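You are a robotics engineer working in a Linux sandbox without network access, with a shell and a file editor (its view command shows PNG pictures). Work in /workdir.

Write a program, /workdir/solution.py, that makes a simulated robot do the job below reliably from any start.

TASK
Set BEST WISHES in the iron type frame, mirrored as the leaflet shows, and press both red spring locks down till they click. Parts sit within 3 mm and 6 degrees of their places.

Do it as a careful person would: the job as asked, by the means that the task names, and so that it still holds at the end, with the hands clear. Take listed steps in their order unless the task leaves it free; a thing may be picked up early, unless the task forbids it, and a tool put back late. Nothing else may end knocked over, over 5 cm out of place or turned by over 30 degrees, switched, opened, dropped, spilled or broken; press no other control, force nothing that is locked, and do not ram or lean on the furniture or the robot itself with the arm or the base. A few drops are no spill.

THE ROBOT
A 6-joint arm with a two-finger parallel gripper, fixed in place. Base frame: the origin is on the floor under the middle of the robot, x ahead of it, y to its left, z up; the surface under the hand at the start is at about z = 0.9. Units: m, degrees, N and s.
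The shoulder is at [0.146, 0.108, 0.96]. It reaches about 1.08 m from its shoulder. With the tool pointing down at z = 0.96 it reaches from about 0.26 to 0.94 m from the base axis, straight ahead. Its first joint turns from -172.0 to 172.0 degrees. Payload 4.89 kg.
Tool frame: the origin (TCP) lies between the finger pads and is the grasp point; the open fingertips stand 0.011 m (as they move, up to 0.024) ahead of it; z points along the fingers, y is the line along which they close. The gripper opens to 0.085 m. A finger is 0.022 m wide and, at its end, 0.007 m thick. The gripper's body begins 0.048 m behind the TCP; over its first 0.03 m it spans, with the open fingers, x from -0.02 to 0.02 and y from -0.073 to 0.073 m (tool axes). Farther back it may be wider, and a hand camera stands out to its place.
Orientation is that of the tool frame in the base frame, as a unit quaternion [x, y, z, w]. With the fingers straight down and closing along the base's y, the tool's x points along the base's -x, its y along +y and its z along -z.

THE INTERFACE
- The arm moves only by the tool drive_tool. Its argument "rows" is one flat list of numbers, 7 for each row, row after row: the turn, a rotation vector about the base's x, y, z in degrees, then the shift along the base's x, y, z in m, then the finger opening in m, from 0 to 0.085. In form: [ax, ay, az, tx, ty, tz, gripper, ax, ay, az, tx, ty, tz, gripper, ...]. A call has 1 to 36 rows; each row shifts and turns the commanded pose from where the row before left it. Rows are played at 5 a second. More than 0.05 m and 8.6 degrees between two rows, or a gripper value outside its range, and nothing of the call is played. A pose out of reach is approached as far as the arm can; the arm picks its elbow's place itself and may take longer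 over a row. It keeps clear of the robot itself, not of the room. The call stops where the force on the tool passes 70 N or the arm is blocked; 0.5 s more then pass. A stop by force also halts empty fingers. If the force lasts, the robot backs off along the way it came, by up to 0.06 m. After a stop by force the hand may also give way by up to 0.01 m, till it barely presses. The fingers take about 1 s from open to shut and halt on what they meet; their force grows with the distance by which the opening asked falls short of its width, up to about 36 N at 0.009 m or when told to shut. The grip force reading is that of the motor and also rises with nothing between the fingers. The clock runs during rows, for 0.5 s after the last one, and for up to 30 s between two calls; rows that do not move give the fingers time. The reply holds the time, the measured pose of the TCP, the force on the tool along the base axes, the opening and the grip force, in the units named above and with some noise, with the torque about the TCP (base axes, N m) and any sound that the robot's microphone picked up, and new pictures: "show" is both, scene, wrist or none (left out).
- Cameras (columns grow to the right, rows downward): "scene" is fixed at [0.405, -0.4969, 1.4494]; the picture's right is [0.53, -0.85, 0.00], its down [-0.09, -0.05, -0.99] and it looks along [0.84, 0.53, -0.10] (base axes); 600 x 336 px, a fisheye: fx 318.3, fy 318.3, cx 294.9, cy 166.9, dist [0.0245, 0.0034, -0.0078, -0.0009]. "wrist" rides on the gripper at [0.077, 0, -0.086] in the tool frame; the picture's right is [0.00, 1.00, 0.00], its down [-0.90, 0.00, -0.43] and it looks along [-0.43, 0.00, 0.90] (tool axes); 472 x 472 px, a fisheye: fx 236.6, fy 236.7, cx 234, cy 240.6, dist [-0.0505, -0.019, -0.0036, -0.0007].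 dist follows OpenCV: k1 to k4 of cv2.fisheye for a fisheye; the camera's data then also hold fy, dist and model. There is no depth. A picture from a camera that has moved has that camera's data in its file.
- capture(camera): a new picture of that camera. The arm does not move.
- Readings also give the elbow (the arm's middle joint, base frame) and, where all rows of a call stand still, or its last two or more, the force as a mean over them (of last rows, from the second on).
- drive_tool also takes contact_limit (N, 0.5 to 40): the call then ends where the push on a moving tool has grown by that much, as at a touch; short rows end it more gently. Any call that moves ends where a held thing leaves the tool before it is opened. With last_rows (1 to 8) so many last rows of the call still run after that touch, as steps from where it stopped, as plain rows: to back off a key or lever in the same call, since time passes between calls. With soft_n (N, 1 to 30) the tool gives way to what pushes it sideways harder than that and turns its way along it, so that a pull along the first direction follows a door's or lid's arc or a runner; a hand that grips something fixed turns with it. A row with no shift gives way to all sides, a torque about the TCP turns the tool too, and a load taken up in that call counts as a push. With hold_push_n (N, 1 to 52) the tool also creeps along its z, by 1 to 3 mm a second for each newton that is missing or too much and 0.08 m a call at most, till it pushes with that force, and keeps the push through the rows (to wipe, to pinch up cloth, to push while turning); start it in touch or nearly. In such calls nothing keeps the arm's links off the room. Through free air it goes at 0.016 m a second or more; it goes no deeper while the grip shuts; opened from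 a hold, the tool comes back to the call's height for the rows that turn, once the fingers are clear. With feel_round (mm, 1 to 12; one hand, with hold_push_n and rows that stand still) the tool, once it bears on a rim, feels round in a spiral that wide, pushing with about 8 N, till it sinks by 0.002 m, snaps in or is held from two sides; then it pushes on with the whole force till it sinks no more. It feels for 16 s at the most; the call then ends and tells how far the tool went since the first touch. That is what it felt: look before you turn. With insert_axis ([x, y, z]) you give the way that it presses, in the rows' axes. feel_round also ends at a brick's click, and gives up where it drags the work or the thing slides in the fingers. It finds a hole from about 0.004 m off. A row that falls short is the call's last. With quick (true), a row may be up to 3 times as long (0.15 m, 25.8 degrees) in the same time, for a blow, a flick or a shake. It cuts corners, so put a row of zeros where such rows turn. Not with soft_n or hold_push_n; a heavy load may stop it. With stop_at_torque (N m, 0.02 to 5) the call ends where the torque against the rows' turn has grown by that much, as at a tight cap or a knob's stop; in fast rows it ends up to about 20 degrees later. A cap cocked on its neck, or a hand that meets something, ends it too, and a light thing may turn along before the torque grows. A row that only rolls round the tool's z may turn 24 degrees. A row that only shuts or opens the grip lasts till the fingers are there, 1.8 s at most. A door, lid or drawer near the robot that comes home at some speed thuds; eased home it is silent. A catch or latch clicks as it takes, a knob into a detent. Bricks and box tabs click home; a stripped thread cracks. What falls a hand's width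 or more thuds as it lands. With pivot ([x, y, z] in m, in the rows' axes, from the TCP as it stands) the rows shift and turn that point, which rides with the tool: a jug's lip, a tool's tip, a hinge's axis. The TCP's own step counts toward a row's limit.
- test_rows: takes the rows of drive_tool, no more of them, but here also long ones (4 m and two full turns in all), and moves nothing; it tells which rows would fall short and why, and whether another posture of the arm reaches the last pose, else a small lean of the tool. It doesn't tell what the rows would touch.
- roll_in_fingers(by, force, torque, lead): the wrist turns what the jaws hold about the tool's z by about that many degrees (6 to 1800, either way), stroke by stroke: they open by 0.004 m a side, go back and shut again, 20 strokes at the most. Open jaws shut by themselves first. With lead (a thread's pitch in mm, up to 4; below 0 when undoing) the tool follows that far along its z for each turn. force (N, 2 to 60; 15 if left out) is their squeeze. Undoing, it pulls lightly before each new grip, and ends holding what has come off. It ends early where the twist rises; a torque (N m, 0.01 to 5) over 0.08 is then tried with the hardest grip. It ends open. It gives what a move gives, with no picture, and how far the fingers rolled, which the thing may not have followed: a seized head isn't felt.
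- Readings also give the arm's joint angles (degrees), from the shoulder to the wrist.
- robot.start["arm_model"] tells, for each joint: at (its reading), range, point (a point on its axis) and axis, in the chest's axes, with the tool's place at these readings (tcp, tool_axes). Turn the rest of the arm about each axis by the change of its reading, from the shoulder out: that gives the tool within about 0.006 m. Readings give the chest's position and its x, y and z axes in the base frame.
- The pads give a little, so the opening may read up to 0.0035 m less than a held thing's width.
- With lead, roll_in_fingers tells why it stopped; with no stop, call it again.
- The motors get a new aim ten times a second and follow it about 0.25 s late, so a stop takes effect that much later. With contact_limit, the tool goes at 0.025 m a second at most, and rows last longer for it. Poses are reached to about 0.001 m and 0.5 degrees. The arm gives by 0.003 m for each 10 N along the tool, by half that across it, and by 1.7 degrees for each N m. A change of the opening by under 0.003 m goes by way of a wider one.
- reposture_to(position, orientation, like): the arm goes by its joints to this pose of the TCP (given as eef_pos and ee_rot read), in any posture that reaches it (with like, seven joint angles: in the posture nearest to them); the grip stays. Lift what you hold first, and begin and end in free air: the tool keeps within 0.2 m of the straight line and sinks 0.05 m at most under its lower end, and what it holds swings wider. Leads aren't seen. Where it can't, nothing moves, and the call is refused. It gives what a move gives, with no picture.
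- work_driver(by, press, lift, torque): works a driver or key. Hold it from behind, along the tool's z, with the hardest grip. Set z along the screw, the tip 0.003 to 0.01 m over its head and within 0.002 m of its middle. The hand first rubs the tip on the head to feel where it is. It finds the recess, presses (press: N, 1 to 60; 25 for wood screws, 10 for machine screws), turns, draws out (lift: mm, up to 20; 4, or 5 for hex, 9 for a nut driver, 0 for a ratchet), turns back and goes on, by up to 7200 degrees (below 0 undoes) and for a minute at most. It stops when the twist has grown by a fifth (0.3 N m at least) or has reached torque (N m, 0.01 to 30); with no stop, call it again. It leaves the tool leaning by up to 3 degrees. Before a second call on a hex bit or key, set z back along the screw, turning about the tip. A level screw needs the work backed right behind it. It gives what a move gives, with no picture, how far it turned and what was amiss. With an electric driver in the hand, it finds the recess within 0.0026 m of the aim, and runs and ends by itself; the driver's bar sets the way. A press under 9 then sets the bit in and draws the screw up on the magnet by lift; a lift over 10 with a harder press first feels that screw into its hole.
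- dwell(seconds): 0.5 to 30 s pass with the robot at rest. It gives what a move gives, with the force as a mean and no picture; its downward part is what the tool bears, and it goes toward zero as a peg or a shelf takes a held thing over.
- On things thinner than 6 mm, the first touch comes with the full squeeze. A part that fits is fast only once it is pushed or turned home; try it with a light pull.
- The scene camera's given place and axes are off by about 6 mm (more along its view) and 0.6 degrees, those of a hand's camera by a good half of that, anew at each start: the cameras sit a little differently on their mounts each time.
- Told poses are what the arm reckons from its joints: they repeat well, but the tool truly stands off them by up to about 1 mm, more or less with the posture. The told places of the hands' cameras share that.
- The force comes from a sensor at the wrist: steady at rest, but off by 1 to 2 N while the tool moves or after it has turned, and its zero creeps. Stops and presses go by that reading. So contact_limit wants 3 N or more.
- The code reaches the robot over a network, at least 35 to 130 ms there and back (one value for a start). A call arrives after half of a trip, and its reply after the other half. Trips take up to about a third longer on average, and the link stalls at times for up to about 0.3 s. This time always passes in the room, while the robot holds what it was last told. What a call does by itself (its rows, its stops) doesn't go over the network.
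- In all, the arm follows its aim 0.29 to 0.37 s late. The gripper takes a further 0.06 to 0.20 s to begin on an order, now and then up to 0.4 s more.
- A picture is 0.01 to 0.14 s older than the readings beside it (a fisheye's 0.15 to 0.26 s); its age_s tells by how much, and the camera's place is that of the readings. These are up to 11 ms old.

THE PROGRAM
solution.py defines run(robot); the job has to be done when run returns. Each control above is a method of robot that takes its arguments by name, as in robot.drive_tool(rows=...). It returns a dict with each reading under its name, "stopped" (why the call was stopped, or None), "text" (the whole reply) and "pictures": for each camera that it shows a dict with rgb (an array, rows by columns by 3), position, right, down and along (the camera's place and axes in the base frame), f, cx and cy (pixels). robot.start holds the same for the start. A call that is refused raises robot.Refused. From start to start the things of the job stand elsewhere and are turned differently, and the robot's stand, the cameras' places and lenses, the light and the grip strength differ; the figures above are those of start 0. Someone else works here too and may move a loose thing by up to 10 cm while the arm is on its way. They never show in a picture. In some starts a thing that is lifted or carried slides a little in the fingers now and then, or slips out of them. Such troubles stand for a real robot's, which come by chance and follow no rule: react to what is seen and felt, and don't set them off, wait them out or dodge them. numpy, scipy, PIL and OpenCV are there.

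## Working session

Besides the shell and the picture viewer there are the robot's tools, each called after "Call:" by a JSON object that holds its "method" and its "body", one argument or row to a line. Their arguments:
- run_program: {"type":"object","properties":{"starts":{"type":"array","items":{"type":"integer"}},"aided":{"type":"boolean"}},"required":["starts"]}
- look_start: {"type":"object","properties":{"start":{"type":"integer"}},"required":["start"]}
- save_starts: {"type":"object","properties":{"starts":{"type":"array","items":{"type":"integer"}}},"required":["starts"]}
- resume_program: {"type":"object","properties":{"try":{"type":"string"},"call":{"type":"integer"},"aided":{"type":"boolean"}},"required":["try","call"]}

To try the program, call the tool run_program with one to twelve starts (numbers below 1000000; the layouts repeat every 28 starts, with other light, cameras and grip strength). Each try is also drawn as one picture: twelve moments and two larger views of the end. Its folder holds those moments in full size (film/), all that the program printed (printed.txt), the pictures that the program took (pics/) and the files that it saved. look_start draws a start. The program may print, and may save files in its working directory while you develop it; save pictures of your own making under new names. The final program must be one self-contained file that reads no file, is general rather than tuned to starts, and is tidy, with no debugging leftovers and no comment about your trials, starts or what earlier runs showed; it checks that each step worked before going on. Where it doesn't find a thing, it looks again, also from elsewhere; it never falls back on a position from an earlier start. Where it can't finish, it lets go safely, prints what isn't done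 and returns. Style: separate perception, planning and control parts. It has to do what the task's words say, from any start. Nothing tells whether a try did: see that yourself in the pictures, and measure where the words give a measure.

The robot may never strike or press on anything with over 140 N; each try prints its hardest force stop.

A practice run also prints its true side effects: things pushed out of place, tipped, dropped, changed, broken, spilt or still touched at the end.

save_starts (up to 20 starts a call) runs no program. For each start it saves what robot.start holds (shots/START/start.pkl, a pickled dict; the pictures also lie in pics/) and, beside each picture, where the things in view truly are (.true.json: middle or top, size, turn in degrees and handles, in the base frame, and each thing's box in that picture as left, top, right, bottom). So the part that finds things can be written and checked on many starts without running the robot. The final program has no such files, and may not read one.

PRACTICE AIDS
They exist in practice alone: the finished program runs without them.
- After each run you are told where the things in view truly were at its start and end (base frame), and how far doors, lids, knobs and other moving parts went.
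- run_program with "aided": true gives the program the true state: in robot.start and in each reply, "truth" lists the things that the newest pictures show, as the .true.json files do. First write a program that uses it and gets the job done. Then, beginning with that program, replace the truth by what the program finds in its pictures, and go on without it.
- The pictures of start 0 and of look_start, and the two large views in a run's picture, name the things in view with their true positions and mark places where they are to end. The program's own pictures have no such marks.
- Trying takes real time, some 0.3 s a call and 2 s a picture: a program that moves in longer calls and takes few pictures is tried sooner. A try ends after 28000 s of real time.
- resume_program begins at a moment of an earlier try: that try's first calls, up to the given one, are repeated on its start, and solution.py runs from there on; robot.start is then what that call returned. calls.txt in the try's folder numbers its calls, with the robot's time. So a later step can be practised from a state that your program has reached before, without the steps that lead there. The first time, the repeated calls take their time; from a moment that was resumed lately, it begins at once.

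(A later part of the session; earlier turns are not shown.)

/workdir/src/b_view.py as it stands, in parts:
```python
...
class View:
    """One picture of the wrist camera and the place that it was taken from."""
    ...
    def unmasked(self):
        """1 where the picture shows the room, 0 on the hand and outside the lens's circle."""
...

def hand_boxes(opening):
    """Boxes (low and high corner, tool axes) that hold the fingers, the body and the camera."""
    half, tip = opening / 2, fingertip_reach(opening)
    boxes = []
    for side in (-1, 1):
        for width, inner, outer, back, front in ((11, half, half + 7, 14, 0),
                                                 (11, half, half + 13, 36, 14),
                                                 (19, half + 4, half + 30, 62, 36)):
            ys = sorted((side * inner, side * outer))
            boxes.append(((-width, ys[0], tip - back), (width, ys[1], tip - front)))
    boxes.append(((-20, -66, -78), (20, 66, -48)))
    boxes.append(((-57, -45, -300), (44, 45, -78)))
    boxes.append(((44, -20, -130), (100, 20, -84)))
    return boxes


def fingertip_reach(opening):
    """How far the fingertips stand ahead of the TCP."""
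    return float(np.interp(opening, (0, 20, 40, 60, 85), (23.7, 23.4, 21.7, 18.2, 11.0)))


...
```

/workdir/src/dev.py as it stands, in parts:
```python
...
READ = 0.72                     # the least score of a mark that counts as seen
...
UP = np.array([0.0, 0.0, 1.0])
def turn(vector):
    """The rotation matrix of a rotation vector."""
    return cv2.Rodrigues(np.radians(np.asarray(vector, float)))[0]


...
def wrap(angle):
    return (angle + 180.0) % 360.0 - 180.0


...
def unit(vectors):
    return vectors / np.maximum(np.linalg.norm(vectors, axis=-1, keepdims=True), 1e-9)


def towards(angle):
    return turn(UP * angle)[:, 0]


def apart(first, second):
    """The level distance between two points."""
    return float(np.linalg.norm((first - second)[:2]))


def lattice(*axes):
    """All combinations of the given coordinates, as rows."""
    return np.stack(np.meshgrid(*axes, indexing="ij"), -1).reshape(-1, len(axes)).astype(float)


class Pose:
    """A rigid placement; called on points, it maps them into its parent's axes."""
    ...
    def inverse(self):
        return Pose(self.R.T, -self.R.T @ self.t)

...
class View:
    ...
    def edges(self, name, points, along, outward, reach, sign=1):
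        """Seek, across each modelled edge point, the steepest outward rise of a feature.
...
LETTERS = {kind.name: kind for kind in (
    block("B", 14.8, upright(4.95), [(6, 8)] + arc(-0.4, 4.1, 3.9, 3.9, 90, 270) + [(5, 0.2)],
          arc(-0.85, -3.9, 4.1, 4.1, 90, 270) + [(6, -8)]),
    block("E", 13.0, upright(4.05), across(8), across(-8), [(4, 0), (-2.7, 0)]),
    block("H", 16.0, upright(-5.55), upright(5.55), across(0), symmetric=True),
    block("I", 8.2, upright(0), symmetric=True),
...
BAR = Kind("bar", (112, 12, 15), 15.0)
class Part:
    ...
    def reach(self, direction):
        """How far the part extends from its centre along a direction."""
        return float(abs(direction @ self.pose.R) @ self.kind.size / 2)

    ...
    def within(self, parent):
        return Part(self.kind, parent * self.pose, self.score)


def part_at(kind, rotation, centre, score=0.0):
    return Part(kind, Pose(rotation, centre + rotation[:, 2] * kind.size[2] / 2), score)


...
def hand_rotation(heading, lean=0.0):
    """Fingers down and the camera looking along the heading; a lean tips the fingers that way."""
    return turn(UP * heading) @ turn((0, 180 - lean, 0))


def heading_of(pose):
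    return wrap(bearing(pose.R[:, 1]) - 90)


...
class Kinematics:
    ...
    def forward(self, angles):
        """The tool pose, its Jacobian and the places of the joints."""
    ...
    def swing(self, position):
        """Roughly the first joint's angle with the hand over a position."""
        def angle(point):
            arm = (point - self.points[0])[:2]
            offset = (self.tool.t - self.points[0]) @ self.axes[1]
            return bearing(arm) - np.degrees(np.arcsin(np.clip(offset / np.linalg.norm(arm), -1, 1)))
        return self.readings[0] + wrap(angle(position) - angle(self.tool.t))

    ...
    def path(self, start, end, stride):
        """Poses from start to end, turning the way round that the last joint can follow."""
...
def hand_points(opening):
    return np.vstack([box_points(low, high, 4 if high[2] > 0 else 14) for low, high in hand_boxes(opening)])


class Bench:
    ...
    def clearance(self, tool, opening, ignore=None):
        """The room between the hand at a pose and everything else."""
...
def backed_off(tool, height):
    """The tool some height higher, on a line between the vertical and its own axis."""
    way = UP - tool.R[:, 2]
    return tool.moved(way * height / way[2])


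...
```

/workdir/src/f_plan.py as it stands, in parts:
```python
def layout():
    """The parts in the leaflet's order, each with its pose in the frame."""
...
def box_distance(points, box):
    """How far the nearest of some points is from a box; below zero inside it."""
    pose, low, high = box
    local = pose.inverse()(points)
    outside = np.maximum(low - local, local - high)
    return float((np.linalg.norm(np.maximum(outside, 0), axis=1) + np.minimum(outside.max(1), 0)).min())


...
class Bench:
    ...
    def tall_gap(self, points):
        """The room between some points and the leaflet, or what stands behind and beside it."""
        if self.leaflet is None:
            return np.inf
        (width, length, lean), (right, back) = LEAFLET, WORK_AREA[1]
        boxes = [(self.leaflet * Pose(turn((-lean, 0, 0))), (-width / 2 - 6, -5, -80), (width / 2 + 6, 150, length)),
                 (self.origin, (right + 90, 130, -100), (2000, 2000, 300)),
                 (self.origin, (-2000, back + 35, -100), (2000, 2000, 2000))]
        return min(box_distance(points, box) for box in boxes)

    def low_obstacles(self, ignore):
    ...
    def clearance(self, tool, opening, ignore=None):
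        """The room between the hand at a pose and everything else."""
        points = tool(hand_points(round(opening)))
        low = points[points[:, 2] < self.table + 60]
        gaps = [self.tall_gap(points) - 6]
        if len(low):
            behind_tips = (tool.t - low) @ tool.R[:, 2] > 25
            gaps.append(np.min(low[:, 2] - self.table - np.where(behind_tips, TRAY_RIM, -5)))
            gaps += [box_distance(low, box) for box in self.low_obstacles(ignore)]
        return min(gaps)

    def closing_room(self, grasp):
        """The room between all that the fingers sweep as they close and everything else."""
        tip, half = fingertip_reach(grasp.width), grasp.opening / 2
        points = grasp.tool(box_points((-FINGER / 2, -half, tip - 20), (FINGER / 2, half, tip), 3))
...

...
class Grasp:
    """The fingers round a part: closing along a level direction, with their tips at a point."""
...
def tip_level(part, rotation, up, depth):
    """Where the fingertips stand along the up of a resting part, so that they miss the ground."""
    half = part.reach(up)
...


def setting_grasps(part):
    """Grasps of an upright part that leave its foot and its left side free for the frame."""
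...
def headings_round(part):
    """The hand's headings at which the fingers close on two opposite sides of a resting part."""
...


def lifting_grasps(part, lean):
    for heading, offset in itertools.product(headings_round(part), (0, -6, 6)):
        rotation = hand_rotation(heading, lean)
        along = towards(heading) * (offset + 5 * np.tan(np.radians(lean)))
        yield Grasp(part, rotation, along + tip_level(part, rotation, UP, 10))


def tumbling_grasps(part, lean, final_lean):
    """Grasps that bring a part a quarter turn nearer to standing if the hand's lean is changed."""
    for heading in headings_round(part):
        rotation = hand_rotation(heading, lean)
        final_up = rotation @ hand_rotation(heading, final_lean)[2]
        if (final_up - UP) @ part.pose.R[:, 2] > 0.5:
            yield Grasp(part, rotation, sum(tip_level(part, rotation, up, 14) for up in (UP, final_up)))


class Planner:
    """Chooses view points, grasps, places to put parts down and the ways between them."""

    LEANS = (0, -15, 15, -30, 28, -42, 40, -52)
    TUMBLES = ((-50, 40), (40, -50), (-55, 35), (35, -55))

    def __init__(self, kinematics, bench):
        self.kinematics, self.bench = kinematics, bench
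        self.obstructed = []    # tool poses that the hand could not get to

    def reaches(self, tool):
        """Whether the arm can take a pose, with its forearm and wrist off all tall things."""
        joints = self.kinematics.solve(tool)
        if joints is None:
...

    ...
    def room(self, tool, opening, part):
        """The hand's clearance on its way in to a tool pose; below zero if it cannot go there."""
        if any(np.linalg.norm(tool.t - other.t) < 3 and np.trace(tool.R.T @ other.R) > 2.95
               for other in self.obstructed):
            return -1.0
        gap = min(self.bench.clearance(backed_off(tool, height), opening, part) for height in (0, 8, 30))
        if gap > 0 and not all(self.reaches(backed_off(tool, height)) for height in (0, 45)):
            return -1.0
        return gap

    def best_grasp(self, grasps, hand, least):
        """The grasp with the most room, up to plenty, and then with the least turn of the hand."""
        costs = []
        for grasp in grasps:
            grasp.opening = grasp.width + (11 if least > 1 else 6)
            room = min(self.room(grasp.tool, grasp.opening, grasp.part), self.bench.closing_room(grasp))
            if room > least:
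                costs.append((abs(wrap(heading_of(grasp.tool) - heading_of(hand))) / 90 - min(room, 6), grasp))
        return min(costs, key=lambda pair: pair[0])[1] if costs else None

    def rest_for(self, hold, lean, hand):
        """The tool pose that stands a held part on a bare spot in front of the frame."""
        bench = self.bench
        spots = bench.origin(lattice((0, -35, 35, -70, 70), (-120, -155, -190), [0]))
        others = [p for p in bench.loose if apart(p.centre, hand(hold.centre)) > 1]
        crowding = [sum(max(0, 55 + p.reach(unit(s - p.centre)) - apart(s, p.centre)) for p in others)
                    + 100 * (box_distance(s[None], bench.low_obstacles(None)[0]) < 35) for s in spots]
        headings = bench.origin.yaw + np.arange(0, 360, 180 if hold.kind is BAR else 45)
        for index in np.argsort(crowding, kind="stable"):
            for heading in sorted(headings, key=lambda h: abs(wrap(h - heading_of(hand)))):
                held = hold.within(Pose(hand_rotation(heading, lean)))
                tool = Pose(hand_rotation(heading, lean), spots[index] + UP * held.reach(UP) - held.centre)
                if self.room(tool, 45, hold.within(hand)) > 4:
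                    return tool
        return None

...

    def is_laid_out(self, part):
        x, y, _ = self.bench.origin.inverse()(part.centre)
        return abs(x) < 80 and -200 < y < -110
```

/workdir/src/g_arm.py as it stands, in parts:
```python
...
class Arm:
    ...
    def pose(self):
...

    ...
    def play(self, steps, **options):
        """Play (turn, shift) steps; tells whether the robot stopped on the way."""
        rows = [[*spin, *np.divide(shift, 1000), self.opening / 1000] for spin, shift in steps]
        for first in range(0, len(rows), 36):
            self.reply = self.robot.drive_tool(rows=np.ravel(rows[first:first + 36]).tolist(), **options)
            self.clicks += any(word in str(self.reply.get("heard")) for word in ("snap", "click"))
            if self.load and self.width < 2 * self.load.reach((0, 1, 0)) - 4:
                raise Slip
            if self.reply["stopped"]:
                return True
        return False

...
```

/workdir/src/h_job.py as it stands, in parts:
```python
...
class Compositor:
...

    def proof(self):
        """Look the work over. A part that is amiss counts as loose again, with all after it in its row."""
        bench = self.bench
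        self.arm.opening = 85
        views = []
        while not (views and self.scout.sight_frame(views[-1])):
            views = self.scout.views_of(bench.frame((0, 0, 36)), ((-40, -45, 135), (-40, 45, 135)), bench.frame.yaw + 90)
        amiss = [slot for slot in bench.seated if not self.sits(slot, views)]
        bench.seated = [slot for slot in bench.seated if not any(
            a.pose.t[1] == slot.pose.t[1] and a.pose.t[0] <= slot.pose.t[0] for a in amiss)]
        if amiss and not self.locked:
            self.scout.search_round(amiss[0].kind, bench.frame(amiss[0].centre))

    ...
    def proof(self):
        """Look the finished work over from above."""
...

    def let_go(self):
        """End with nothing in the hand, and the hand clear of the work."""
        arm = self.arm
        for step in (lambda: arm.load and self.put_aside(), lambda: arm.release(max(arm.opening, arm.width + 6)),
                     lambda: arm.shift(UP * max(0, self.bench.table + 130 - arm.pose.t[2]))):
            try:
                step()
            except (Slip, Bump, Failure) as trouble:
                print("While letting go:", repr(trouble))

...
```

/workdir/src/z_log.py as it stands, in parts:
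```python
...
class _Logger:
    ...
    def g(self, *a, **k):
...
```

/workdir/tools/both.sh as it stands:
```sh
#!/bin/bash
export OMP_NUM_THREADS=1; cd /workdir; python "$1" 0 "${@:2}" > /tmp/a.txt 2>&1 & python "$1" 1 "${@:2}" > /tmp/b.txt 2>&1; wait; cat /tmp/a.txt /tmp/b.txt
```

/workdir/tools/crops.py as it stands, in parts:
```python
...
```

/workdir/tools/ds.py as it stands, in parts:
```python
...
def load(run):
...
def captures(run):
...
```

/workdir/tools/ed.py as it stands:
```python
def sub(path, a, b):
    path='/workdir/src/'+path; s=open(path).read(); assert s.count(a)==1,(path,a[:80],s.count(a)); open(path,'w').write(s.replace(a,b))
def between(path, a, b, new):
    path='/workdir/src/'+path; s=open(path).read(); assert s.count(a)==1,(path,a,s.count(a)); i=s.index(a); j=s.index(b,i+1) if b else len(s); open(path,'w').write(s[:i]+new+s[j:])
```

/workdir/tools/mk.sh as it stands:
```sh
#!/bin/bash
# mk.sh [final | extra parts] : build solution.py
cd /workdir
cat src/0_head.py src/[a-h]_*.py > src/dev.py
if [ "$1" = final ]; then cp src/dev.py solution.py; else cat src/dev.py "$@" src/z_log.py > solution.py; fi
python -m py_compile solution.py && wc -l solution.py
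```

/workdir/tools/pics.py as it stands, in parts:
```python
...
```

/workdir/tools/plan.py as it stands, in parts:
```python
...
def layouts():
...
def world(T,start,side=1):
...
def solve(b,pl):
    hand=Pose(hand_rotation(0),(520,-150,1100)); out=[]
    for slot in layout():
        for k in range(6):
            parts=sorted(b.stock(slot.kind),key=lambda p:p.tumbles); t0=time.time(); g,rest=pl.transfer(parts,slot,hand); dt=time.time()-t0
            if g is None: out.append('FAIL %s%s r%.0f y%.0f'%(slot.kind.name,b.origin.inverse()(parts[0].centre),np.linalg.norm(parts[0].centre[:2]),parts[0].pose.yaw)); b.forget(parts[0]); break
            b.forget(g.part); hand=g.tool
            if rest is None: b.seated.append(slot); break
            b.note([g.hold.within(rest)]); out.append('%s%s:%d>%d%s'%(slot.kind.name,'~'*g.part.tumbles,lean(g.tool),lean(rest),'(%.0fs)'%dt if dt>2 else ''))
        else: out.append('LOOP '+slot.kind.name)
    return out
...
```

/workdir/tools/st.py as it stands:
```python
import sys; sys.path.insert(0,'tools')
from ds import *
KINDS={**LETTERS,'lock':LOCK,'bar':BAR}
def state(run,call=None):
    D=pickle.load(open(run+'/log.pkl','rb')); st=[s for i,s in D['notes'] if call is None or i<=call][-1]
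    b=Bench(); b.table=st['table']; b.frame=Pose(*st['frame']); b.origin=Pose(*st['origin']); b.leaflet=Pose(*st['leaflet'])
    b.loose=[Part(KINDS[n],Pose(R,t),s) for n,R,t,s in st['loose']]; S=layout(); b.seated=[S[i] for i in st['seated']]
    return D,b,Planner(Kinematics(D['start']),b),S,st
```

View /workdir/v/a.png

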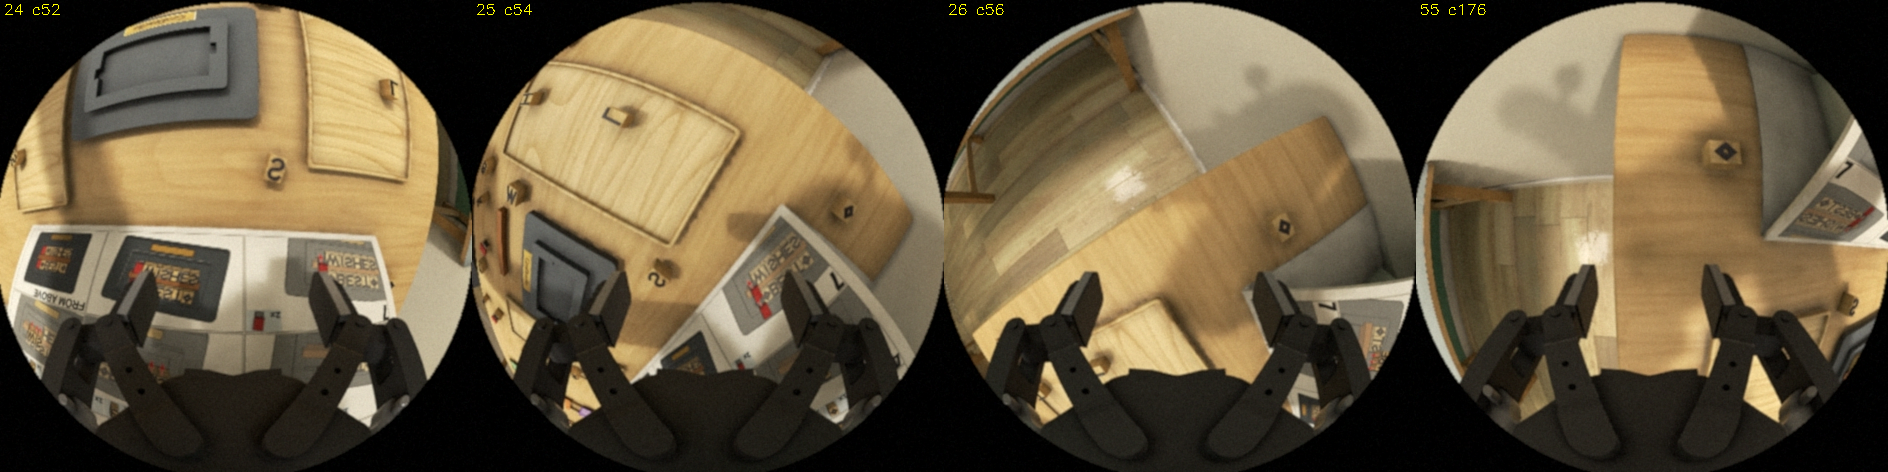

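```bash
cd /workdir; cp -r src old/src_ctx3; cat > /tmp/e1.py <<'E'
import sys; sys.path.insert(0,'tools')
from ed import *
between('f_plan.py','def lifting_grasps','def tumbling_grasps','''def lifting_grasps(part, lean, skew=0):
    """Grasps that are only good for carrying; with a skew they hold a block by two of its edges."""
    skews, offsets = ({0}, (0, -22, 22, -44, 44)) if part.kind is BAR else ({skew, -skew}, (0, -6, 6))
    for heading, twist, offset in itertools.product(headings_round(part), skews, offsets):
        rotation = hand_rotation(heading + twist, lean)
        along = towards(heading + twist) * (offset + 5 * np.tan(np.radians(lean)))
        yield Grasp(part, rotation, along + tip_level(part, rotation, UP, 10))


''')
sub('f_plan.py','''    TUMBLES =''','''    SKEWS = (0, 15, 30, 45)
    TUMBLES =''')
between('f_plan.py','    def rest_for','    def is_laid_out','''    def is_handy(self, part, original):
        """Whether a part could be gripped for its next step if it were moved from its original place."""
        if part.tumbles:
            grasps = (grasp for leans in self.TUMBLES for grasp in tumbling_grasps(part, *leans))
        else:
            grasps = setting_grasps(part)
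        return any(self.room(grasp.tool, grasp.opening, original) > 2 for grasp in grasps)

    def rest_for(self, hold, lean, hand):
        """The tool pose that stands a held part on a bare spot in front of the frame."""
        bench, original = self.bench, hold.within(hand)
        spots = bench.origin(lattice((0, -35, 35, -70, 70), (-120, -155, -190), [0]))
        others = [p for p in bench.loose if apart(p.centre, original.centre) > 1]
        crowding = [sum(max(0, 55 + p.reach(unit(s - p.centre)) - apart(s, p.centre)) for p in others)
                    + 100 * (box_distance(s[None], bench.low_obstacles(None)[0]) < 35) for s in spots]
        headings = sorted(bench.origin.yaw + np.arange(0, 360, 180 if hold.kind is BAR else 45),
                          key=lambda heading: abs(wrap(heading - heading_of(hand))))
        for choosy, index, heading in itertools.product((True, False), np.argsort(crowding, kind="stable"), headings):
            held = hold.within(Pose(hand_rotation(heading, lean)))
            tool = Pose(hand_rotation(heading, lean), spots[index] + UP * held.reach(UP) - held.centre)
            if self.room(tool, 45, original) > 4 and (not choosy or self.is_handy(hold.within(tool), original)):
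                return tool
        return None

    def ways_to_move(self, part):
        """Families of grasps, the most useful first, each with the hand's lean for putting down."""
        if part.tumbles and (part.score > READ or self.is_laid_out(part)):
            for lean, final_lean in self.TUMBLES:
                yield tumbling_grasps(part, lean, final_lean), final_lean
        for skew, lean in itertools.product(self.SKEWS, self.LEANS):
            yield lifting_grasps(part, lean, skew), lean
            if not (skew or lean or part.tumbles):
                yield setting_grasps(part), 0

    def transfer(self, parts, slot, hand):
        """A grasp of one of the parts, and where to put that down; None there stands for the slot."""
        for least in (2.0, 0.3):
            for part in (p for p in parts if slot and not p.tumbles):
                grasps = [g for g in setting_grasps(part)
                          if self.reaches(self.bench.frame * slot.pose * g.hold.pose.inverse())]
                if grasp := self.best_grasp(grasps, hand, least):
                    return grasp, None
            for grasps, final_lean in itertools.chain(*map(self.ways_to_move, parts)):
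                grasp = self.best_grasp(grasps, hand, least)
                if grasp and (rest := self.rest_for(grasp.hold, final_lean, grasp.tool)):
                    return grasp, rest
        return None, None

''')
sub('f_plan.py','(-width / 2 - 6, -5, -80), (width / 2 + 6, 150, length)','(-width / 2 - 3, -3, -80), (width / 2 + 3, 150, length)')
sub('f_plan.py','gaps = [self.tall_gap(points) - 6]','gaps = [self.tall_gap(points) - 3]')
sub('g_arm.py','''self.width < 2 * self.load.reach((0, 1, 0)) - 4:''','''(self.width < min(self.load.kind.size) - 4 or "left" in str(self.reply["stopped"])):''')
between('h_job.py','''    def proof(self):
        """Look the finished''','    def let_go','')
E
python /tmp/e1.py; tools/mk.sh; rm tools/layouts.pkl; python -c "
import sys; sys.path.insert(0,'tools')
from plan import *; print(sorted(layouts()))"; sed -i "s/out.append('%s%s:%d>%d%s'%(slot.kind.name,'~'\*g.part.tumbles,lean(g.tool),/out.append('%s%s%s:%d>%d%s'%(slot.kind.name,'~'*g.part.tumbles,'' if abs(g.hold.pose.R[1]).max()>.99 else '#%d'%np.degrees(np.arccos(abs(g.hold.pose.R[1]).max())+.001),lean(g.tool),/" tools/plan.py; time tools/both.sh tools/plan.py
```

```text
1656 solution.py
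[0, 1, 2, 3, 4, 5, 7, 8, 9, 10, 11, 13, 14]
0 *:-15>-15 E~:-50>40
2
4 H#30:-30>-30(4s) S~:-50>40 W:28>28
7
9 *:-15>-15
11 *:0>0
14 H:-15>-15 S:40>40
1 T~:-50>40
3 B#15:-42>-42(3s)
5 FAIL *[-257.  226.   12.] r1042 y-44
8
10 S:-15>-15
13 H:0>0
real	0m21.554s
user	0m32.985s
sys	0m0.143s
```

```bash
cd /workdir; cat > /tmp/d2.py <<'E'
import sys; sys.path.insert(0,'tools')
from st import *
np.set_printoptions(precision=0)
def angles(K,pose):
    a=K.readings.copy(); a[0]=K.swing(pose.t); a[5]=wrap(a[0]-heading_of(pose))
    for _ in range(40):
        tool,J,joints=K.forward(a); e=np.r_[(pose.t-tool.t)/1000,cv2.Rodrigues(pose.R@tool.R.T)[0].ravel()]
        if abs(e).max()<3e-4: return a,joints
        s=np.linalg.solve(J.T@J+1e-5*np.eye(6),J.T@e); a+=np.degrees(s)*min(1,.35/abs(s).max())
    return None,None
for run,k in (('runs/015_start5','*'),):
    D,b,pl,S,st=state(run); p=[q for q in b.loose if q.kind.name==k][0]
    for skew in (0,15,30,45):
      for lean in (-30,-42,-52,-58,-64):
        for g in list(lifting_grasps(p,lean,skew))[::3]:
            a,j=angles(pl.kinematics,g.tool); a2,_=angles(pl.kinematics,backed_off(g.tool,45))
            if a is None or not 95<heading_of(g.tool)<140: continue
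            e,*w=j[2:5]
            pts=g.tool(hand_points(round(g.opening))); worst=min(hand_points(round(g.opening)),key=lambda q:b.tall_gap(g.tool(q)[None]))
            print(skew,lean,round(heading_of(g.tool)),np.array([b.clearance(backed_off(g.tool,h),g.opening,p) for h in (0,8,30)]),a,a2 is not None and a2[2].round(),'gap',round(b.tall_gap(np.r_[np.linspace(e,w[0],8),np.linspace(*w,3)])),worst,round(g.opening))
E
OMP_NUM_THREADS=1 python /tmp/d2.py
```

```text
0 -30 135 [-14. -14.  -6.] [ -16.   66.   29.  122.  104. -154.] 29.0 gap 170 [ -6.  46. -14.] 32
0 -42 135 [-14. -14.   2.] [ -14.   63.   43.  143.  110. -156.] 46.0 gap 172 [ -6.  46. -14.] 32
0 -52 135 [-15. -12.   2.] [ -13.   63.   49.  159.  115. -159.] 53.0 gap 164 [ -6.  46. -14.] 32
0 -58 135 [-15. -11.   2.] [ -12.   65.   50.  168.  117. -161.] 55.0 gap 155 [-19.  46. -14.] 32
0 -64 135 [-15. -13.   2.] [ -12.   68.   50.  177.  119. -164.] 56.0 gap 142 [-19.  46. -14.] 32
15 -30 120 [-14. -11.   3.] [ -14.   74.   11.  107.  111. -138.] 7.0 gap 170 [ 19.  48. -14.] 35
15 -42 120 [-12.  -5.   5.] [ -12.   68.   30.  130.  120. -140.] 32.0 gap 173 [ 19.  48. -14.] 35
15 -52 120 [-9. -2.  6.] [ -10.   69.   36.  145.  127. -144.] 39.0 gap 165 [ 19.  48. -14.] 35
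15 -58 120 [-8. -0.  6.] [ -10.   71.   37.  153.  131. -147.] 42.0 gap 156 [ 19.  48. -14.] 35
15 -64 120 [-9. -3.  6.] [  -9.   74.   36.  162.  134. -152.] 42.0 gap 142 [  6.  48. -14.] 35
30 -52 105 [ 1.  6. 11.] [  -8.   81.    7.  116.  136. -125.] 10.0 gap 162 [ 19.  48. -14.] 37
30 -58 105 [ 1.  6. 12.] [  -8.   82.   10.  124.  141. -128.] 15.0 gap 154 [ 19.  48. -14.] 37
30 -64 105 [-5.  3. 12.] [  -7.   86.    7.  131.  146. -133.] 16.0 gap 141 [  6.  48. -14.] 37
```

```bash
cd /workdir; cat > /tmp/e2.py <<'E'
import sys; sys.path.insert(0,'tools')
from ed import *
between('b_view.py','def hand_boxes','def fingertip_reach','''def hand_boxes(opening):
    """Boxes (low and high corner, tool axes) that hold the fingers, their links, the body and the camera."""
    half, tip = opening / 2, fingertip_reach(opening)
    link = np.linspace(half + 31, 64 + half / 5, 4)
    finger = ((11, half, half + 7, tip - 14, tip), (11, half, half + 13, tip - 38, tip - 14),
              (19, half, half + 14, tip - 62, tip - 38), (14, half + 14, half + 22, tip - 62, tip - 41),
              (14, half + 22, link[0], tip - 54, tip - 45), (14, half, link[1], tip - 66, tip - 54),
              (14, 0, link[2], tip - 80, tip - 66), (14, 0, link[3], -100, tip - 80))
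    boxes = [((-width, min(side * inner, side * outer), back), (width, max(side * inner, side * outer), front))
             for side in (-1, 1) for width, inner, outer, back, front in finger]
    return boxes + [((-20, -40, -78), (20, 40, -48)), ((-57, -45, -300), (44, 45, -78)),
                    ((44, -20, -130), (100, 20, -84))]


''')
sub('f_plan.py','SKEWS = (0, 15, 30, 45)','SKEWS = (0, 12, 24, 36, 45)')
sub('f_plan.py','LEANS = (0, -15, 15, -30, 28, -42, 40, -52)','LEANS = (0, -15, 15, -30, 28, -42, 40, -54)')
E
python /tmp/e2.py; tools/mk.sh; cat > /tmp/d3.py <<'E'
import sys; sys.path.insert(0,'tools')
from ds import *
D,C=captures('runs/015_start5'); N=dict(D['notes']); C={r['call']:r for r in C}; ims=[]
for c in (52,176,163,171):
    v=View(C[c],N[c]['mount']); im=cv2.resize((255*(v.rgb/255)**.5).astype(np.uint8)[200:,:,::-1],None,fx=2,fy=2,interpolation=cv2.INTER_CUBIC)
    m=cv2.resize(v.unmasked()[200:],None,fx=2,fy=2,interpolation=cv2.INTER_NEAREST); e=cv2.morphologyEx(m,cv2.MORPH_GRADIENT,np.ones((2,2)))>0; im[e]=(0,255,0); ims.append(im); print(v.opening)
cv2.imwrite('v/a.png',np.vstack([np.hstack(ims[:2]),np.hstack(ims[2:])]))
E
python /tmp/d3.py
```

```text
1654 solution.py
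84.8
60.1
21.2
24.8
```

View /workdir/v/a.png

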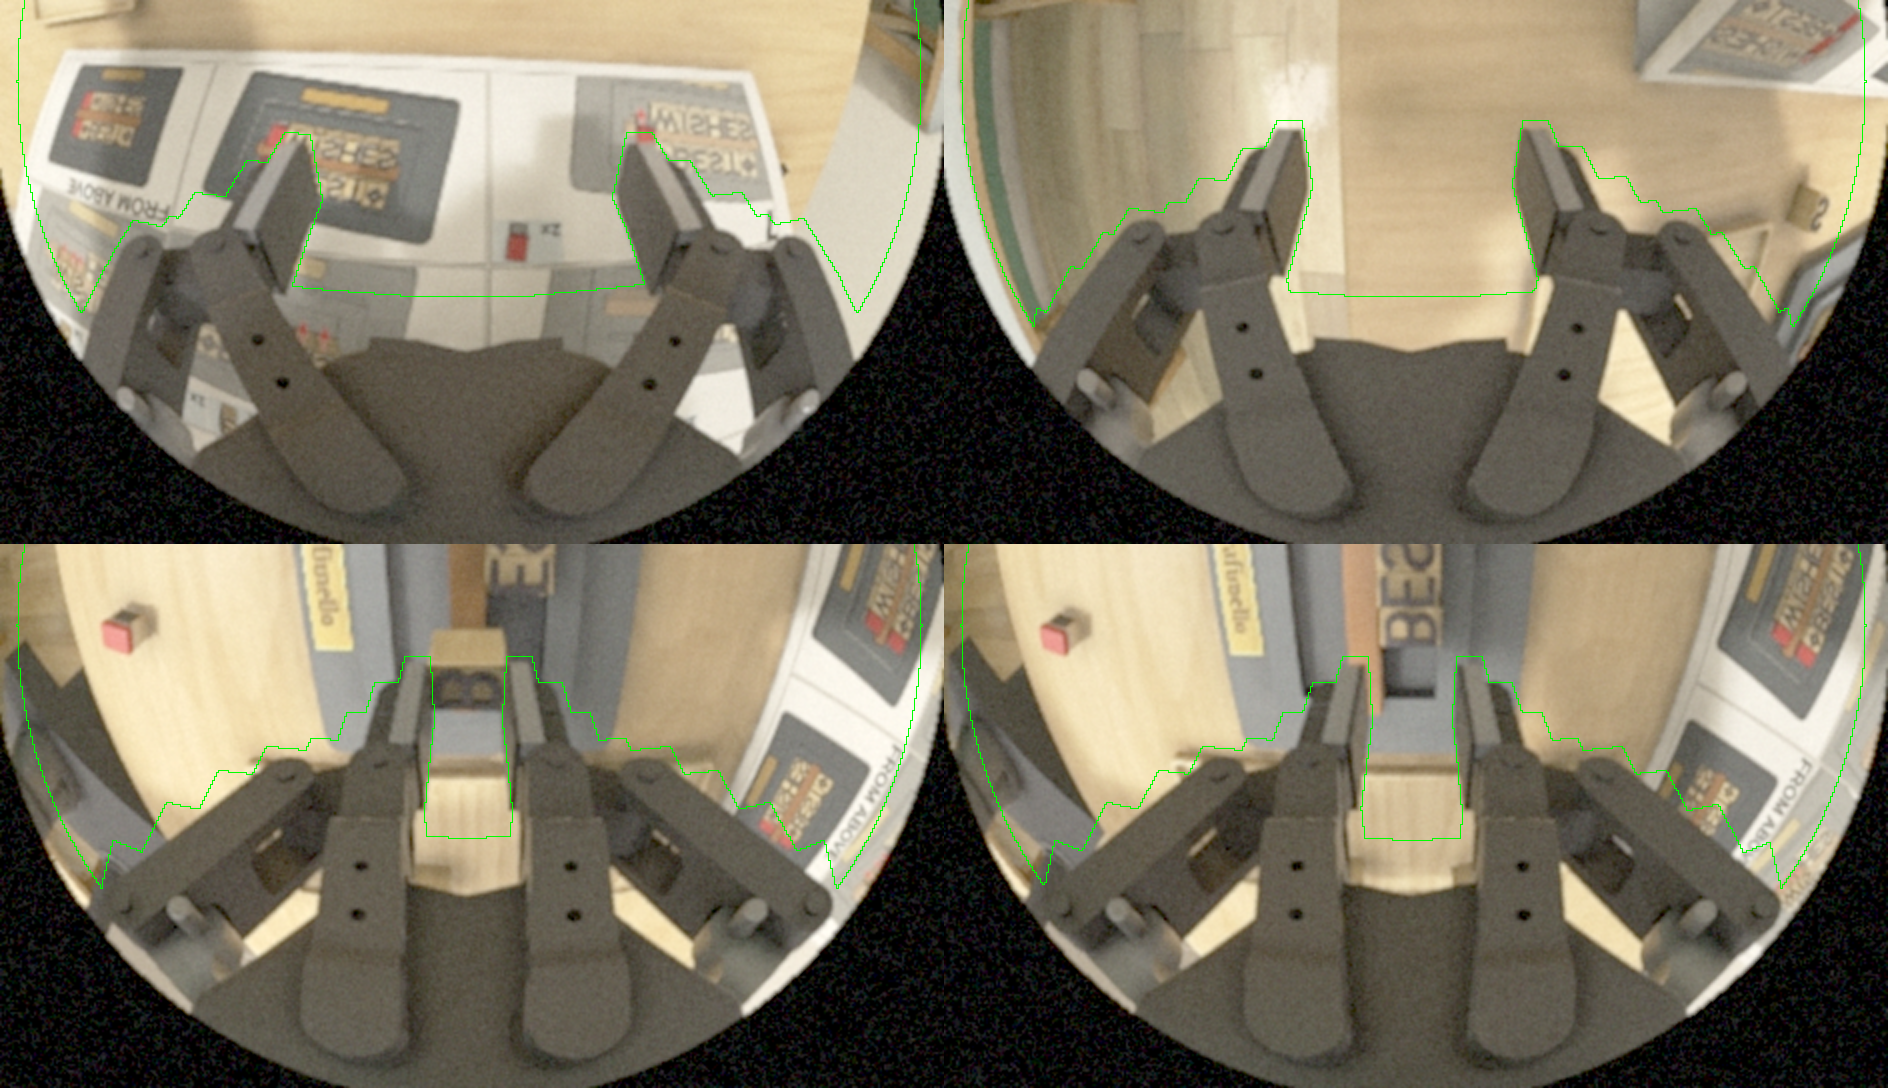

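```bash
cd /workdir; cat > /tmp/e3.py <<'E'
import sys; sys.path.insert(0,'tools')
from ed import *
between('f_plan.py','        gap = min(self.bench.clearance(backed_off','    def best_grasp','''        gap = np.inf
        for height in (0, 8, 30):
            gap = min(gap, self.bench.clearance(backed_off(tool, height), opening, part))
            if gap < 0 or height != 8 and not self.reaches(backed_off(tool, 1.5 * height)):
                return -1.0
        return gap

''')
sub('f_plan.py','''            room = min(self.room(grasp.tool, grasp.opening, grasp.part), self.bench.closing_room(grasp))
            if room > least:
''','''            room = self.room(grasp.tool, grasp.opening, grasp.part)
            if room > least and (room := min(room, self.bench.closing_room(grasp))) > least:
''')
E
python /tmp/e3.py; tools/mk.sh; time tools/both.sh tools/plan.py
cat > tools/cover.py <<'E'
import sys; sys.path.insert(0,'tools')
from plan import *
L=layouts(); s=[5,4][int(sys.argv[1])]; T,start=L[s]; rng=np.random.default_rng(0); hand=Pose(hand_rotation(0),(520,-150,1100))
b,pl=world(T,start); print('start',s,'leaflet',b.origin.inverse()(b.leaflet.t))
xs=[-330,-300,-270,-240,-210,-150,0,150,210,240,270,330,400]; print('    ',*['%4d'%x for x in xs])
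for y in (280,250,220,190,160,140,120,90,-100,-250):
    row=[]
    for x in xs:
        c=b.origin((x,y,11.5)); r=np.linalg.norm(c[:2])
        if b.tall_gap(c[None])<12 or r>1075 or abs(x)<100 and abs(y)<75: row.append('    '); continue
        ok=0
        for yaw in rng.uniform(0,30)+np.array([0,60,120]):
            b.loose=[part_at(LETTERS['E'],turn(UP*yaw),c,.95)]; ok+=pl.transfer(b.loose,layout()[3],hand)[0] is not None
        row.append('%4d'%ok)
    print('%4d'%y,*row,flush=True)
E
time tools/both.sh tools/cover.py
```

```text
1656 solution.py
0 *:-15>-15 E~:-50>40
2
4 H#24:-30>-30 S~:-50>40 W:28>28
7
9 *:-15>-15
11
14 H:-15>-15 S:40>40
1 T~:-50>40
3 B#12:-42>-42
5 *#24:-42>-42
8
10 S:-15>-15
13 H:0>0
start 5 leaflet [-13. 164.   0.]
     -330 -300 -270 -240 -210 -150    0  150  210  240  270  330  400
 280                                                 3    3    3    3
 250              0    0                             3    3    3    3
 220         3    3    0                             3    3    3    3
 190    3    3    3    0                             3    3    3    3
 160    3    3    3    3    3                        3    3    3    3
 140    3    3    3    3    3    3    3    3    3    3    3    3    3
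 120    3    3    3    3    3    3    3    3    3    3    3    3    3
  90    3    3    3    3    3    3    3    3    3    3    3    3    3
-100    3    3    3    3    3    3    3    3    3    3    3    3    3
-250    3    3    3    3    3    3    3    3    3    3    3    3    3
start 4 leaflet [  6. 161.   0.]
     -330 -300 -270 -240 -210 -150    0  150  210  240  270  330  400
 280                                                 3    3    3    3
 250                   0                             3    3    3    3
 220              3    0                             3    3    3    3
 190         3    3    3                             3    3    3    3
 160    3    3    3    3                             3    3    3    3
 140    3    3    3    3    3    3    3    3    3    3    3    3    3
 120    3    3    3    3    3    3    3    3    3    3    3    3    3
  90    3    3    3    3    3    3    3    3    3    3    3    3    3
-100    3    3    3    3    3    3    3    3    3    3    3    3    3
-250    3    3    3    3    3    3    3    3    3    3    3    3    3
real	0m10.265s
user	0m18.524s
sys	0m0.092s

real	1m11.254s
user	2m18.771s
sys	0m0.126s
```

Call:
{"method": "run_program", "body": {
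  "starts": [1,5],
  "aided": true
}}

```text
start 1: the program ran to its end; ended at 663 s after 402 calls; force stops 0; side effects: none; picture: runs/016_start1/film.png
truly, at the start (base frame, m): spacing bar middle [0.853, -0.061, 0.907], turned -49.0 degrees; diamond block middle [0.734, -0.197, 0.912], turned -46.0 degrees; letter t block middle [0.267, -0.252, 0.907], turned -14.0 degrees; letter s block middle [0.676, -0.226, 0.912], turned -10.0 degrees; letter e block middle [0.417, -0.443, 0.912], turned 155.0 degrees; letter b block middle [0.521, -0.044, 0.912], turned 59.0 degrees; diamond block middle [0.444, -0.048, 0.912], turned 102.0 degrees; letter s block middle [0.608, 0.03, 0.916], turned -79.0 degrees; letter e block middle [0.345, -0.392, 0.912], turned -64.0 degrees; letter h block middle [0.467, -0.154, 0.912], turned 117.0 degrees; letter s block middle [0.477, -0.297, 0.916], turned 169.0 degrees; letter i block middle [0.465, -0.48, 0.912], turned 166.0 degrees; letter w block middle [0.699, -0.072, 0.916], turned 131.0 degrees; spring lock middle [0.387, -0.088, 0.91], turned -32.0 degrees; spring lock middle [0.436, -0.106, 0.91], turned -124.0 degrees; type tray middle [0.641, 0.007, 0.905], turned -133.0 degrees
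truly, at the end (base frame, m): spacing bar middle [0.577, -0.18, 0.92], turned 45.0 degrees; diamond block middle [0.569, -0.212, 0.925], turned 45.0 degrees; letter t block middle [0.609, -0.172, 0.925], turned -135.0 degrees; letter s block middle [0.596, -0.137, 0.925], turned 45.0 degrees; letter e block middle [0.586, -0.146, 0.925], turned -135.0 degrees; letter b block middle [0.579, -0.201, 0.925], turned -135.0 degrees; diamond block middle [0.619, -0.161, 0.925], turned -135.0 degrees; letter s block middle [0.599, -0.182, 0.925], turned 45.0 degrees; letter e block middle [0.589, -0.192, 0.925], turned -135.0 degrees; letter h block middle [0.576, -0.157, 0.925], turned -135.0 degrees; letter s block middle [0.565, -0.167, 0.925], turned -135.0 degrees; letter i block middle [0.557, -0.175, 0.925], turned -135.0 degrees; letter w block middle [0.547, -0.186, 0.925], turned -135.0 degrees; spring lock middle [0.557, -0.223, 0.924], turned 45.0 degrees; spring lock middle [0.533, -0.199, 0.924], turned -135.0 degrees; iron type frame middle [0.576, -0.18, 0.911], turned -135.0 degrees
Not done: set bar

start 5: the program ran to its end; ended at 806 s after 477 calls; force stops 0; side effects: none; picture: runs/016_start5/film.png
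truly, at the start (base frame, m): spacing bar middle [0.605, -0.128, 0.907], turned -131.0 degrees; letter t block middle [0.492, -0.14, 0.912], turned 140.0 degrees; letter s block middle [0.804, 0.073, 0.912], turned -163.0 degrees; letter e block middle [0.595, -0.05, 0.912], turned 86.0 degrees; letter b block middle [0.634, -0.015, 0.912], turned 107.0 degrees; diamond block middle [0.424, -0.358, 0.912], turned 61.0 degrees; letter s block middle [0.83, -0.218, 0.912], turned 30.0 degrees; letter e block middle [0.4, -0.208, 0.912], turned 108.0 degrees; letter h block middle [0.751, 0.013, 0.916], turned -125.0 degrees; letter s block middle [0.574, -0.4, 0.916], turned 156.0 degrees; letter i block middle [0.434, -0.246, 0.912], turned 40.0 degrees; letter w block middle [0.69, -0.08, 0.912], turned -47.0 degrees; spring lock middle [0.386, -0.258, 0.91], turned -168.0 degrees; spring lock middle [0.542, -0.116, 0.91], turned 31.0 degrees
truly, at the end (base frame, m): spacing bar middle [0.683, -0.215, 0.92], turned 45.0 degrees; diamond block middle [0.675, -0.248, 0.925], turned 45.0 degrees; letter t block middle [0.715, -0.207, 0.925], turned -135.0 degrees; letter s block middle [0.705, -0.217, 0.925], turned 45.0 degrees; letter e block middle [0.692, -0.182, 0.925], turned -135.0 degrees; letter b block middle [0.686, -0.237, 0.925], turned -135.0 degrees; diamond block middle [0.725, -0.197, 0.925], turned -135.0 degrees; letter s block middle [0.702, -0.173, 0.925], turned -135.0 degrees; letter e block middle [0.695, -0.227, 0.925], turned -135.0 degrees; letter h block middle [0.682, -0.192, 0.925], turned 45.0 degrees; letter s block middle [0.671, -0.203, 0.925], turned -135.0 degrees; letter i block middle [0.663, -0.21, 0.925], turned -135.0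 degrees; letter w block middle [0.653, -0.221, 0.925], turned -135.0 degrees; spring lock middle [0.663, -0.259, 0.924], turned -135.0 degrees; spring lock middle [0.639, -0.235, 0.924], turned 46.0 degrees; iron type frame middle [0.682, -0.216, 0.911], turned -135.0 degrees
Not done: set bar
```

```bash
cd /workdir; grep -E "T~|put_down|lock|proof|press|sits bar|!|RAISED|recover|search" runs/016_start1/trace.txt | cut -c1-170; echo; grep -E "put_down|\*\[-25|proof|press|sits bar|!|RAISED|recover|search" runs/016_start5/trace.txt | cut -c1-170
```

```text
c60 t91 take_stock . . -> None T~[ 269.6 -167.7    7.2] 0.29 | **BEEHILOSSSTWbll cpu49
c77 t148 sits bar[ 0.   0.  20.5] 0.00 . -> True 0.92 [-1.   0.3] 0.1 
c108 t205 examine T~[ 269.6 -167.7    7.2] 0.29 -105.0 -> T~[ 270.  -168.4    7.2] 0.93  cpu3
c112 t214 pick G(T~[ 270.  -168.4    7.2] 0.93 h-63 l0 w21) -> True w21.1 
c117 t223 put_down [   0.  -190.    27.7] -> None  
c130 t254 examine T~[   0.5 -190.     6.8] 0.93 45.2 -> T~[   0.5 -189.3    6.8] 0.90  cpu4
c135 t271 pick G(T~[   0.5 -189.3    6.8] 0.90 h180 l40 w21) -> True w20.8 
c140 t281 put_down [ -19.5 -190.    25.2] -> None  
c352 t588 sits bar[ 0.   0.  20.5] 0.00 . -> True 0.78 [0.4 2.7] -1.4 
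c352 t588 proof -> None  
c356 t593 examine lock[  68.1 -198.8   10.5] 0.97 -32.8 -> lock[  68.4 -199.3   10.5] 0.96  
c360 t600 pick G(lock[  68.4 -199.3   10.5] 0.96 h102 l0 w21) -> True w20.5 
c365 t608 lower_into lock[43.2 16.9 23.5] 0.00 -> True h2.3 
c369 t612 sits lock[43.2 16.9 23.5] 0.00 . -> True 0.90 [ 0.  -0.3] 1.0 
c373 t617 examine lock[  46.7 -151.8   10.5] 0.94 55.6 -> lock[  46.8 -152.    10.5] 0.96  
c377 t623 pick G(lock[  46.8 -152.    10.5] 0.96 h-169 l0 w21) -> True w20.5 
c382 t630 lower_into lock[ 43.5 -16.9  23.5] 0.00 -> True h2.3 
c386 t634 sits lock[ 43.5 -16.9  23.5] 0.00 . -> True 0.93 [-1.  0.] -1.5 
c390 t645    ! snap stopped in row 14: the force on the tool changed by as much as was asked; the commanded pose now lies on the row's line, as far along as the tool got
c391 t646 press lock[43.2 16.9 23.5] 0.00 -> None  
c395 t653    ! snap stopped in row 14: the force on the tool changed by as much as was asked; the commanded pose now lies on the row's line, as far along as the tool got
c396 t654 press lock[ 43.5 -16.9  23.5] 0.00 -> None  
c400 t659 sits bar[ 0.   0.  20.5] 0.00 . -> False 0.33 [0.2 1.5] -4.0 
c400 t659 sits lock[43.2 16.9 23.5] 0.00 . -> True 0.92 [ 1.4 -0. ] -1.4 
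c400 t659 sits lock[ 43.5 -16.9  23.5] 0.00 . -> True 0.92 [ 0.8 -0.3] -1.0 
c400 t659 proof -> None  

c81 t166 sits bar[ 0.   0.  20.5] 0.00 . -> True 0.92 [-0.9  0.5] 0.1 
c180 t324 examine *[-256.7  226.8   11.5] 0.90 111.9 -> None  
c188 t333 search_round * . -> None *[-256.9  226.7   11.5] 0.81 L[-242.1 -137.4   11.5] 0.80 lock[  29.  -170.1   12.5] 0.82 | *EHILLOSSWll cpu5
c192 t344 examine *[-256.9  226.7   11.5] 0.81 111.0 -> None  
c200 t353 search_round * . -> None *[-256.9  226.5   11.5] 0.81 L[-242.1 -137.4   11.5] 0.80 lock[  29.  -170.1   12.5] 0.82 | *EHILLOSSWll cpu6
c204 t364 examine *[-256.9  226.5   11.5] 0.81 110.8 -> None  
c212 t374 search_round * . -> None *[-257.   226.6   11.5] 0.84 L[-242.1 -137.4   11.5] 0.80 lock[  29.  -170.1   12.5] 0.82 | *EHILLOSSWll cpu5
c216 t385 examine *[-257.   226.6   11.5] 0.84 111.7 -> None  
c224 t394 search_round * . -> None *[-256.7  226.6   11.5] 0.83 L[-242.1 -137.4   11.5] 0.80 lock[  29.  -170.1   12.5] 0.82 | *EHILLOSSWll cpu7
c228 t407 examine *[-256.7  226.6   11.5] 0.83 110.7 -> None  
c236 t416 search_round * . -> None *[-256.9  226.5   11.5] 0.84 L[-242.1 -137.4   11.5] 0.80 lock[  29.  -170.1   12.5] 0.82 | *EHILLOSSWll cpu6
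c240 t428 examine *[-256.9  226.5   11.5] 0.84 111.2 -> None  
c248 t438 search_round * . -> None *[-256.8  226.5   11.5] 0.86 L[-242.1 -137.4   11.5] 0.80 lock[  29.  -170.1   12.5] 0.82 | *EHILLOSSWll cpu6
c252 t449 examine *[-256.8  226.5   11.5] 0.86 110.8 -> None  
c260 t458 search_round * . -> None *[-257.   226.4   11.5] 0.83 L[-242.1 -137.4   11.5] 0.80 lock[  29.  -170.1   12.5] 0.82 | *EHILLOSSWll cpu7
c264 t471 examine *[-257.   226.4   11.5] 0.83 111.7 -> None  
c272 t480 search_round * . -> None *[-256.8  226.4   11.5] 0.78 L[-242.1 -137.4   11.5] 0.80 lock[  29.  -170.1   12.5] 0.82 | *EHILLOSSWll cpu7
c276 t495 examine *[-256.8  226.4   11.5] 0.78 122.2 -> *[-257.4  226.2   11.5] 0.82  
c280 t508 pick G(*[-257.4  226.2   11.5] 0.82 h-104 l-42 w24) -> True w21.2 
c285 t518 put_down [  70.  -136.9   30.2] -> None  
c425 t728 sits bar[ 0.   0.  20.5] 0.00 . -> True 0.82 [-0.4  2.1] -0.8 
c425 t728 proof -> None  
c465 t788    ! snap None
c466 t789 press lock[43.2 16.9 23.5] 0.00 -> None  
c470 t796    ! snap None
c471 t797 press lock[ 43.5 -16.9  23.5] 0.00 -> None  
c475 t802 sits bar[ 0.   0.  20.5] 0.00 . -> False 0.38 [-0.4  1.6] -2.6 
c475 t802 proof -> None  
```

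View /workdir/runs/016_start1/film.png

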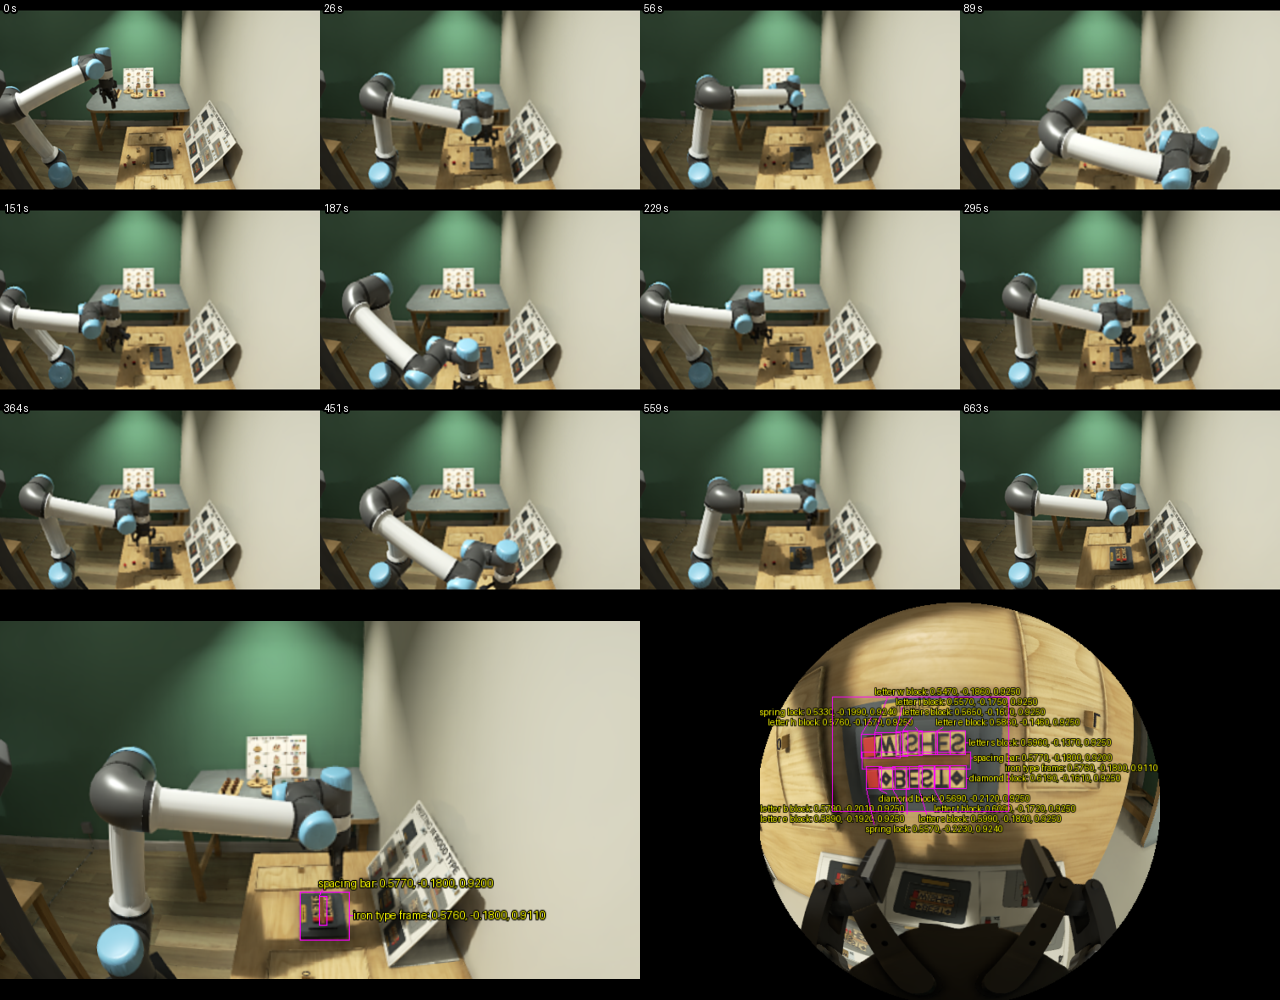

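```bash
cd /workdir; python tools/crops.py 016_start5:178-190:-257,226,23 016_start5:274-276:-257,226,23; cp v/a.png v/b.png; python tools/pics.py runs/016_start1 -1 crop=60,90,360,470 z=2.4 n=1; python - <<'E'
import cv2,numpy as np
a=cv2.imread('/workdir/v/a.png')[::-1,::-1]; b=cv2.imread('/workdir/v/b.png'); H=max(len(a),len(b))
cv2.imwrite('/workdir/v/a.png',np.hstack([np.pad(x,((0,H-len(x)),(0,0),(0,0))) for x in (a,b)]))
E
```

```text
107
```

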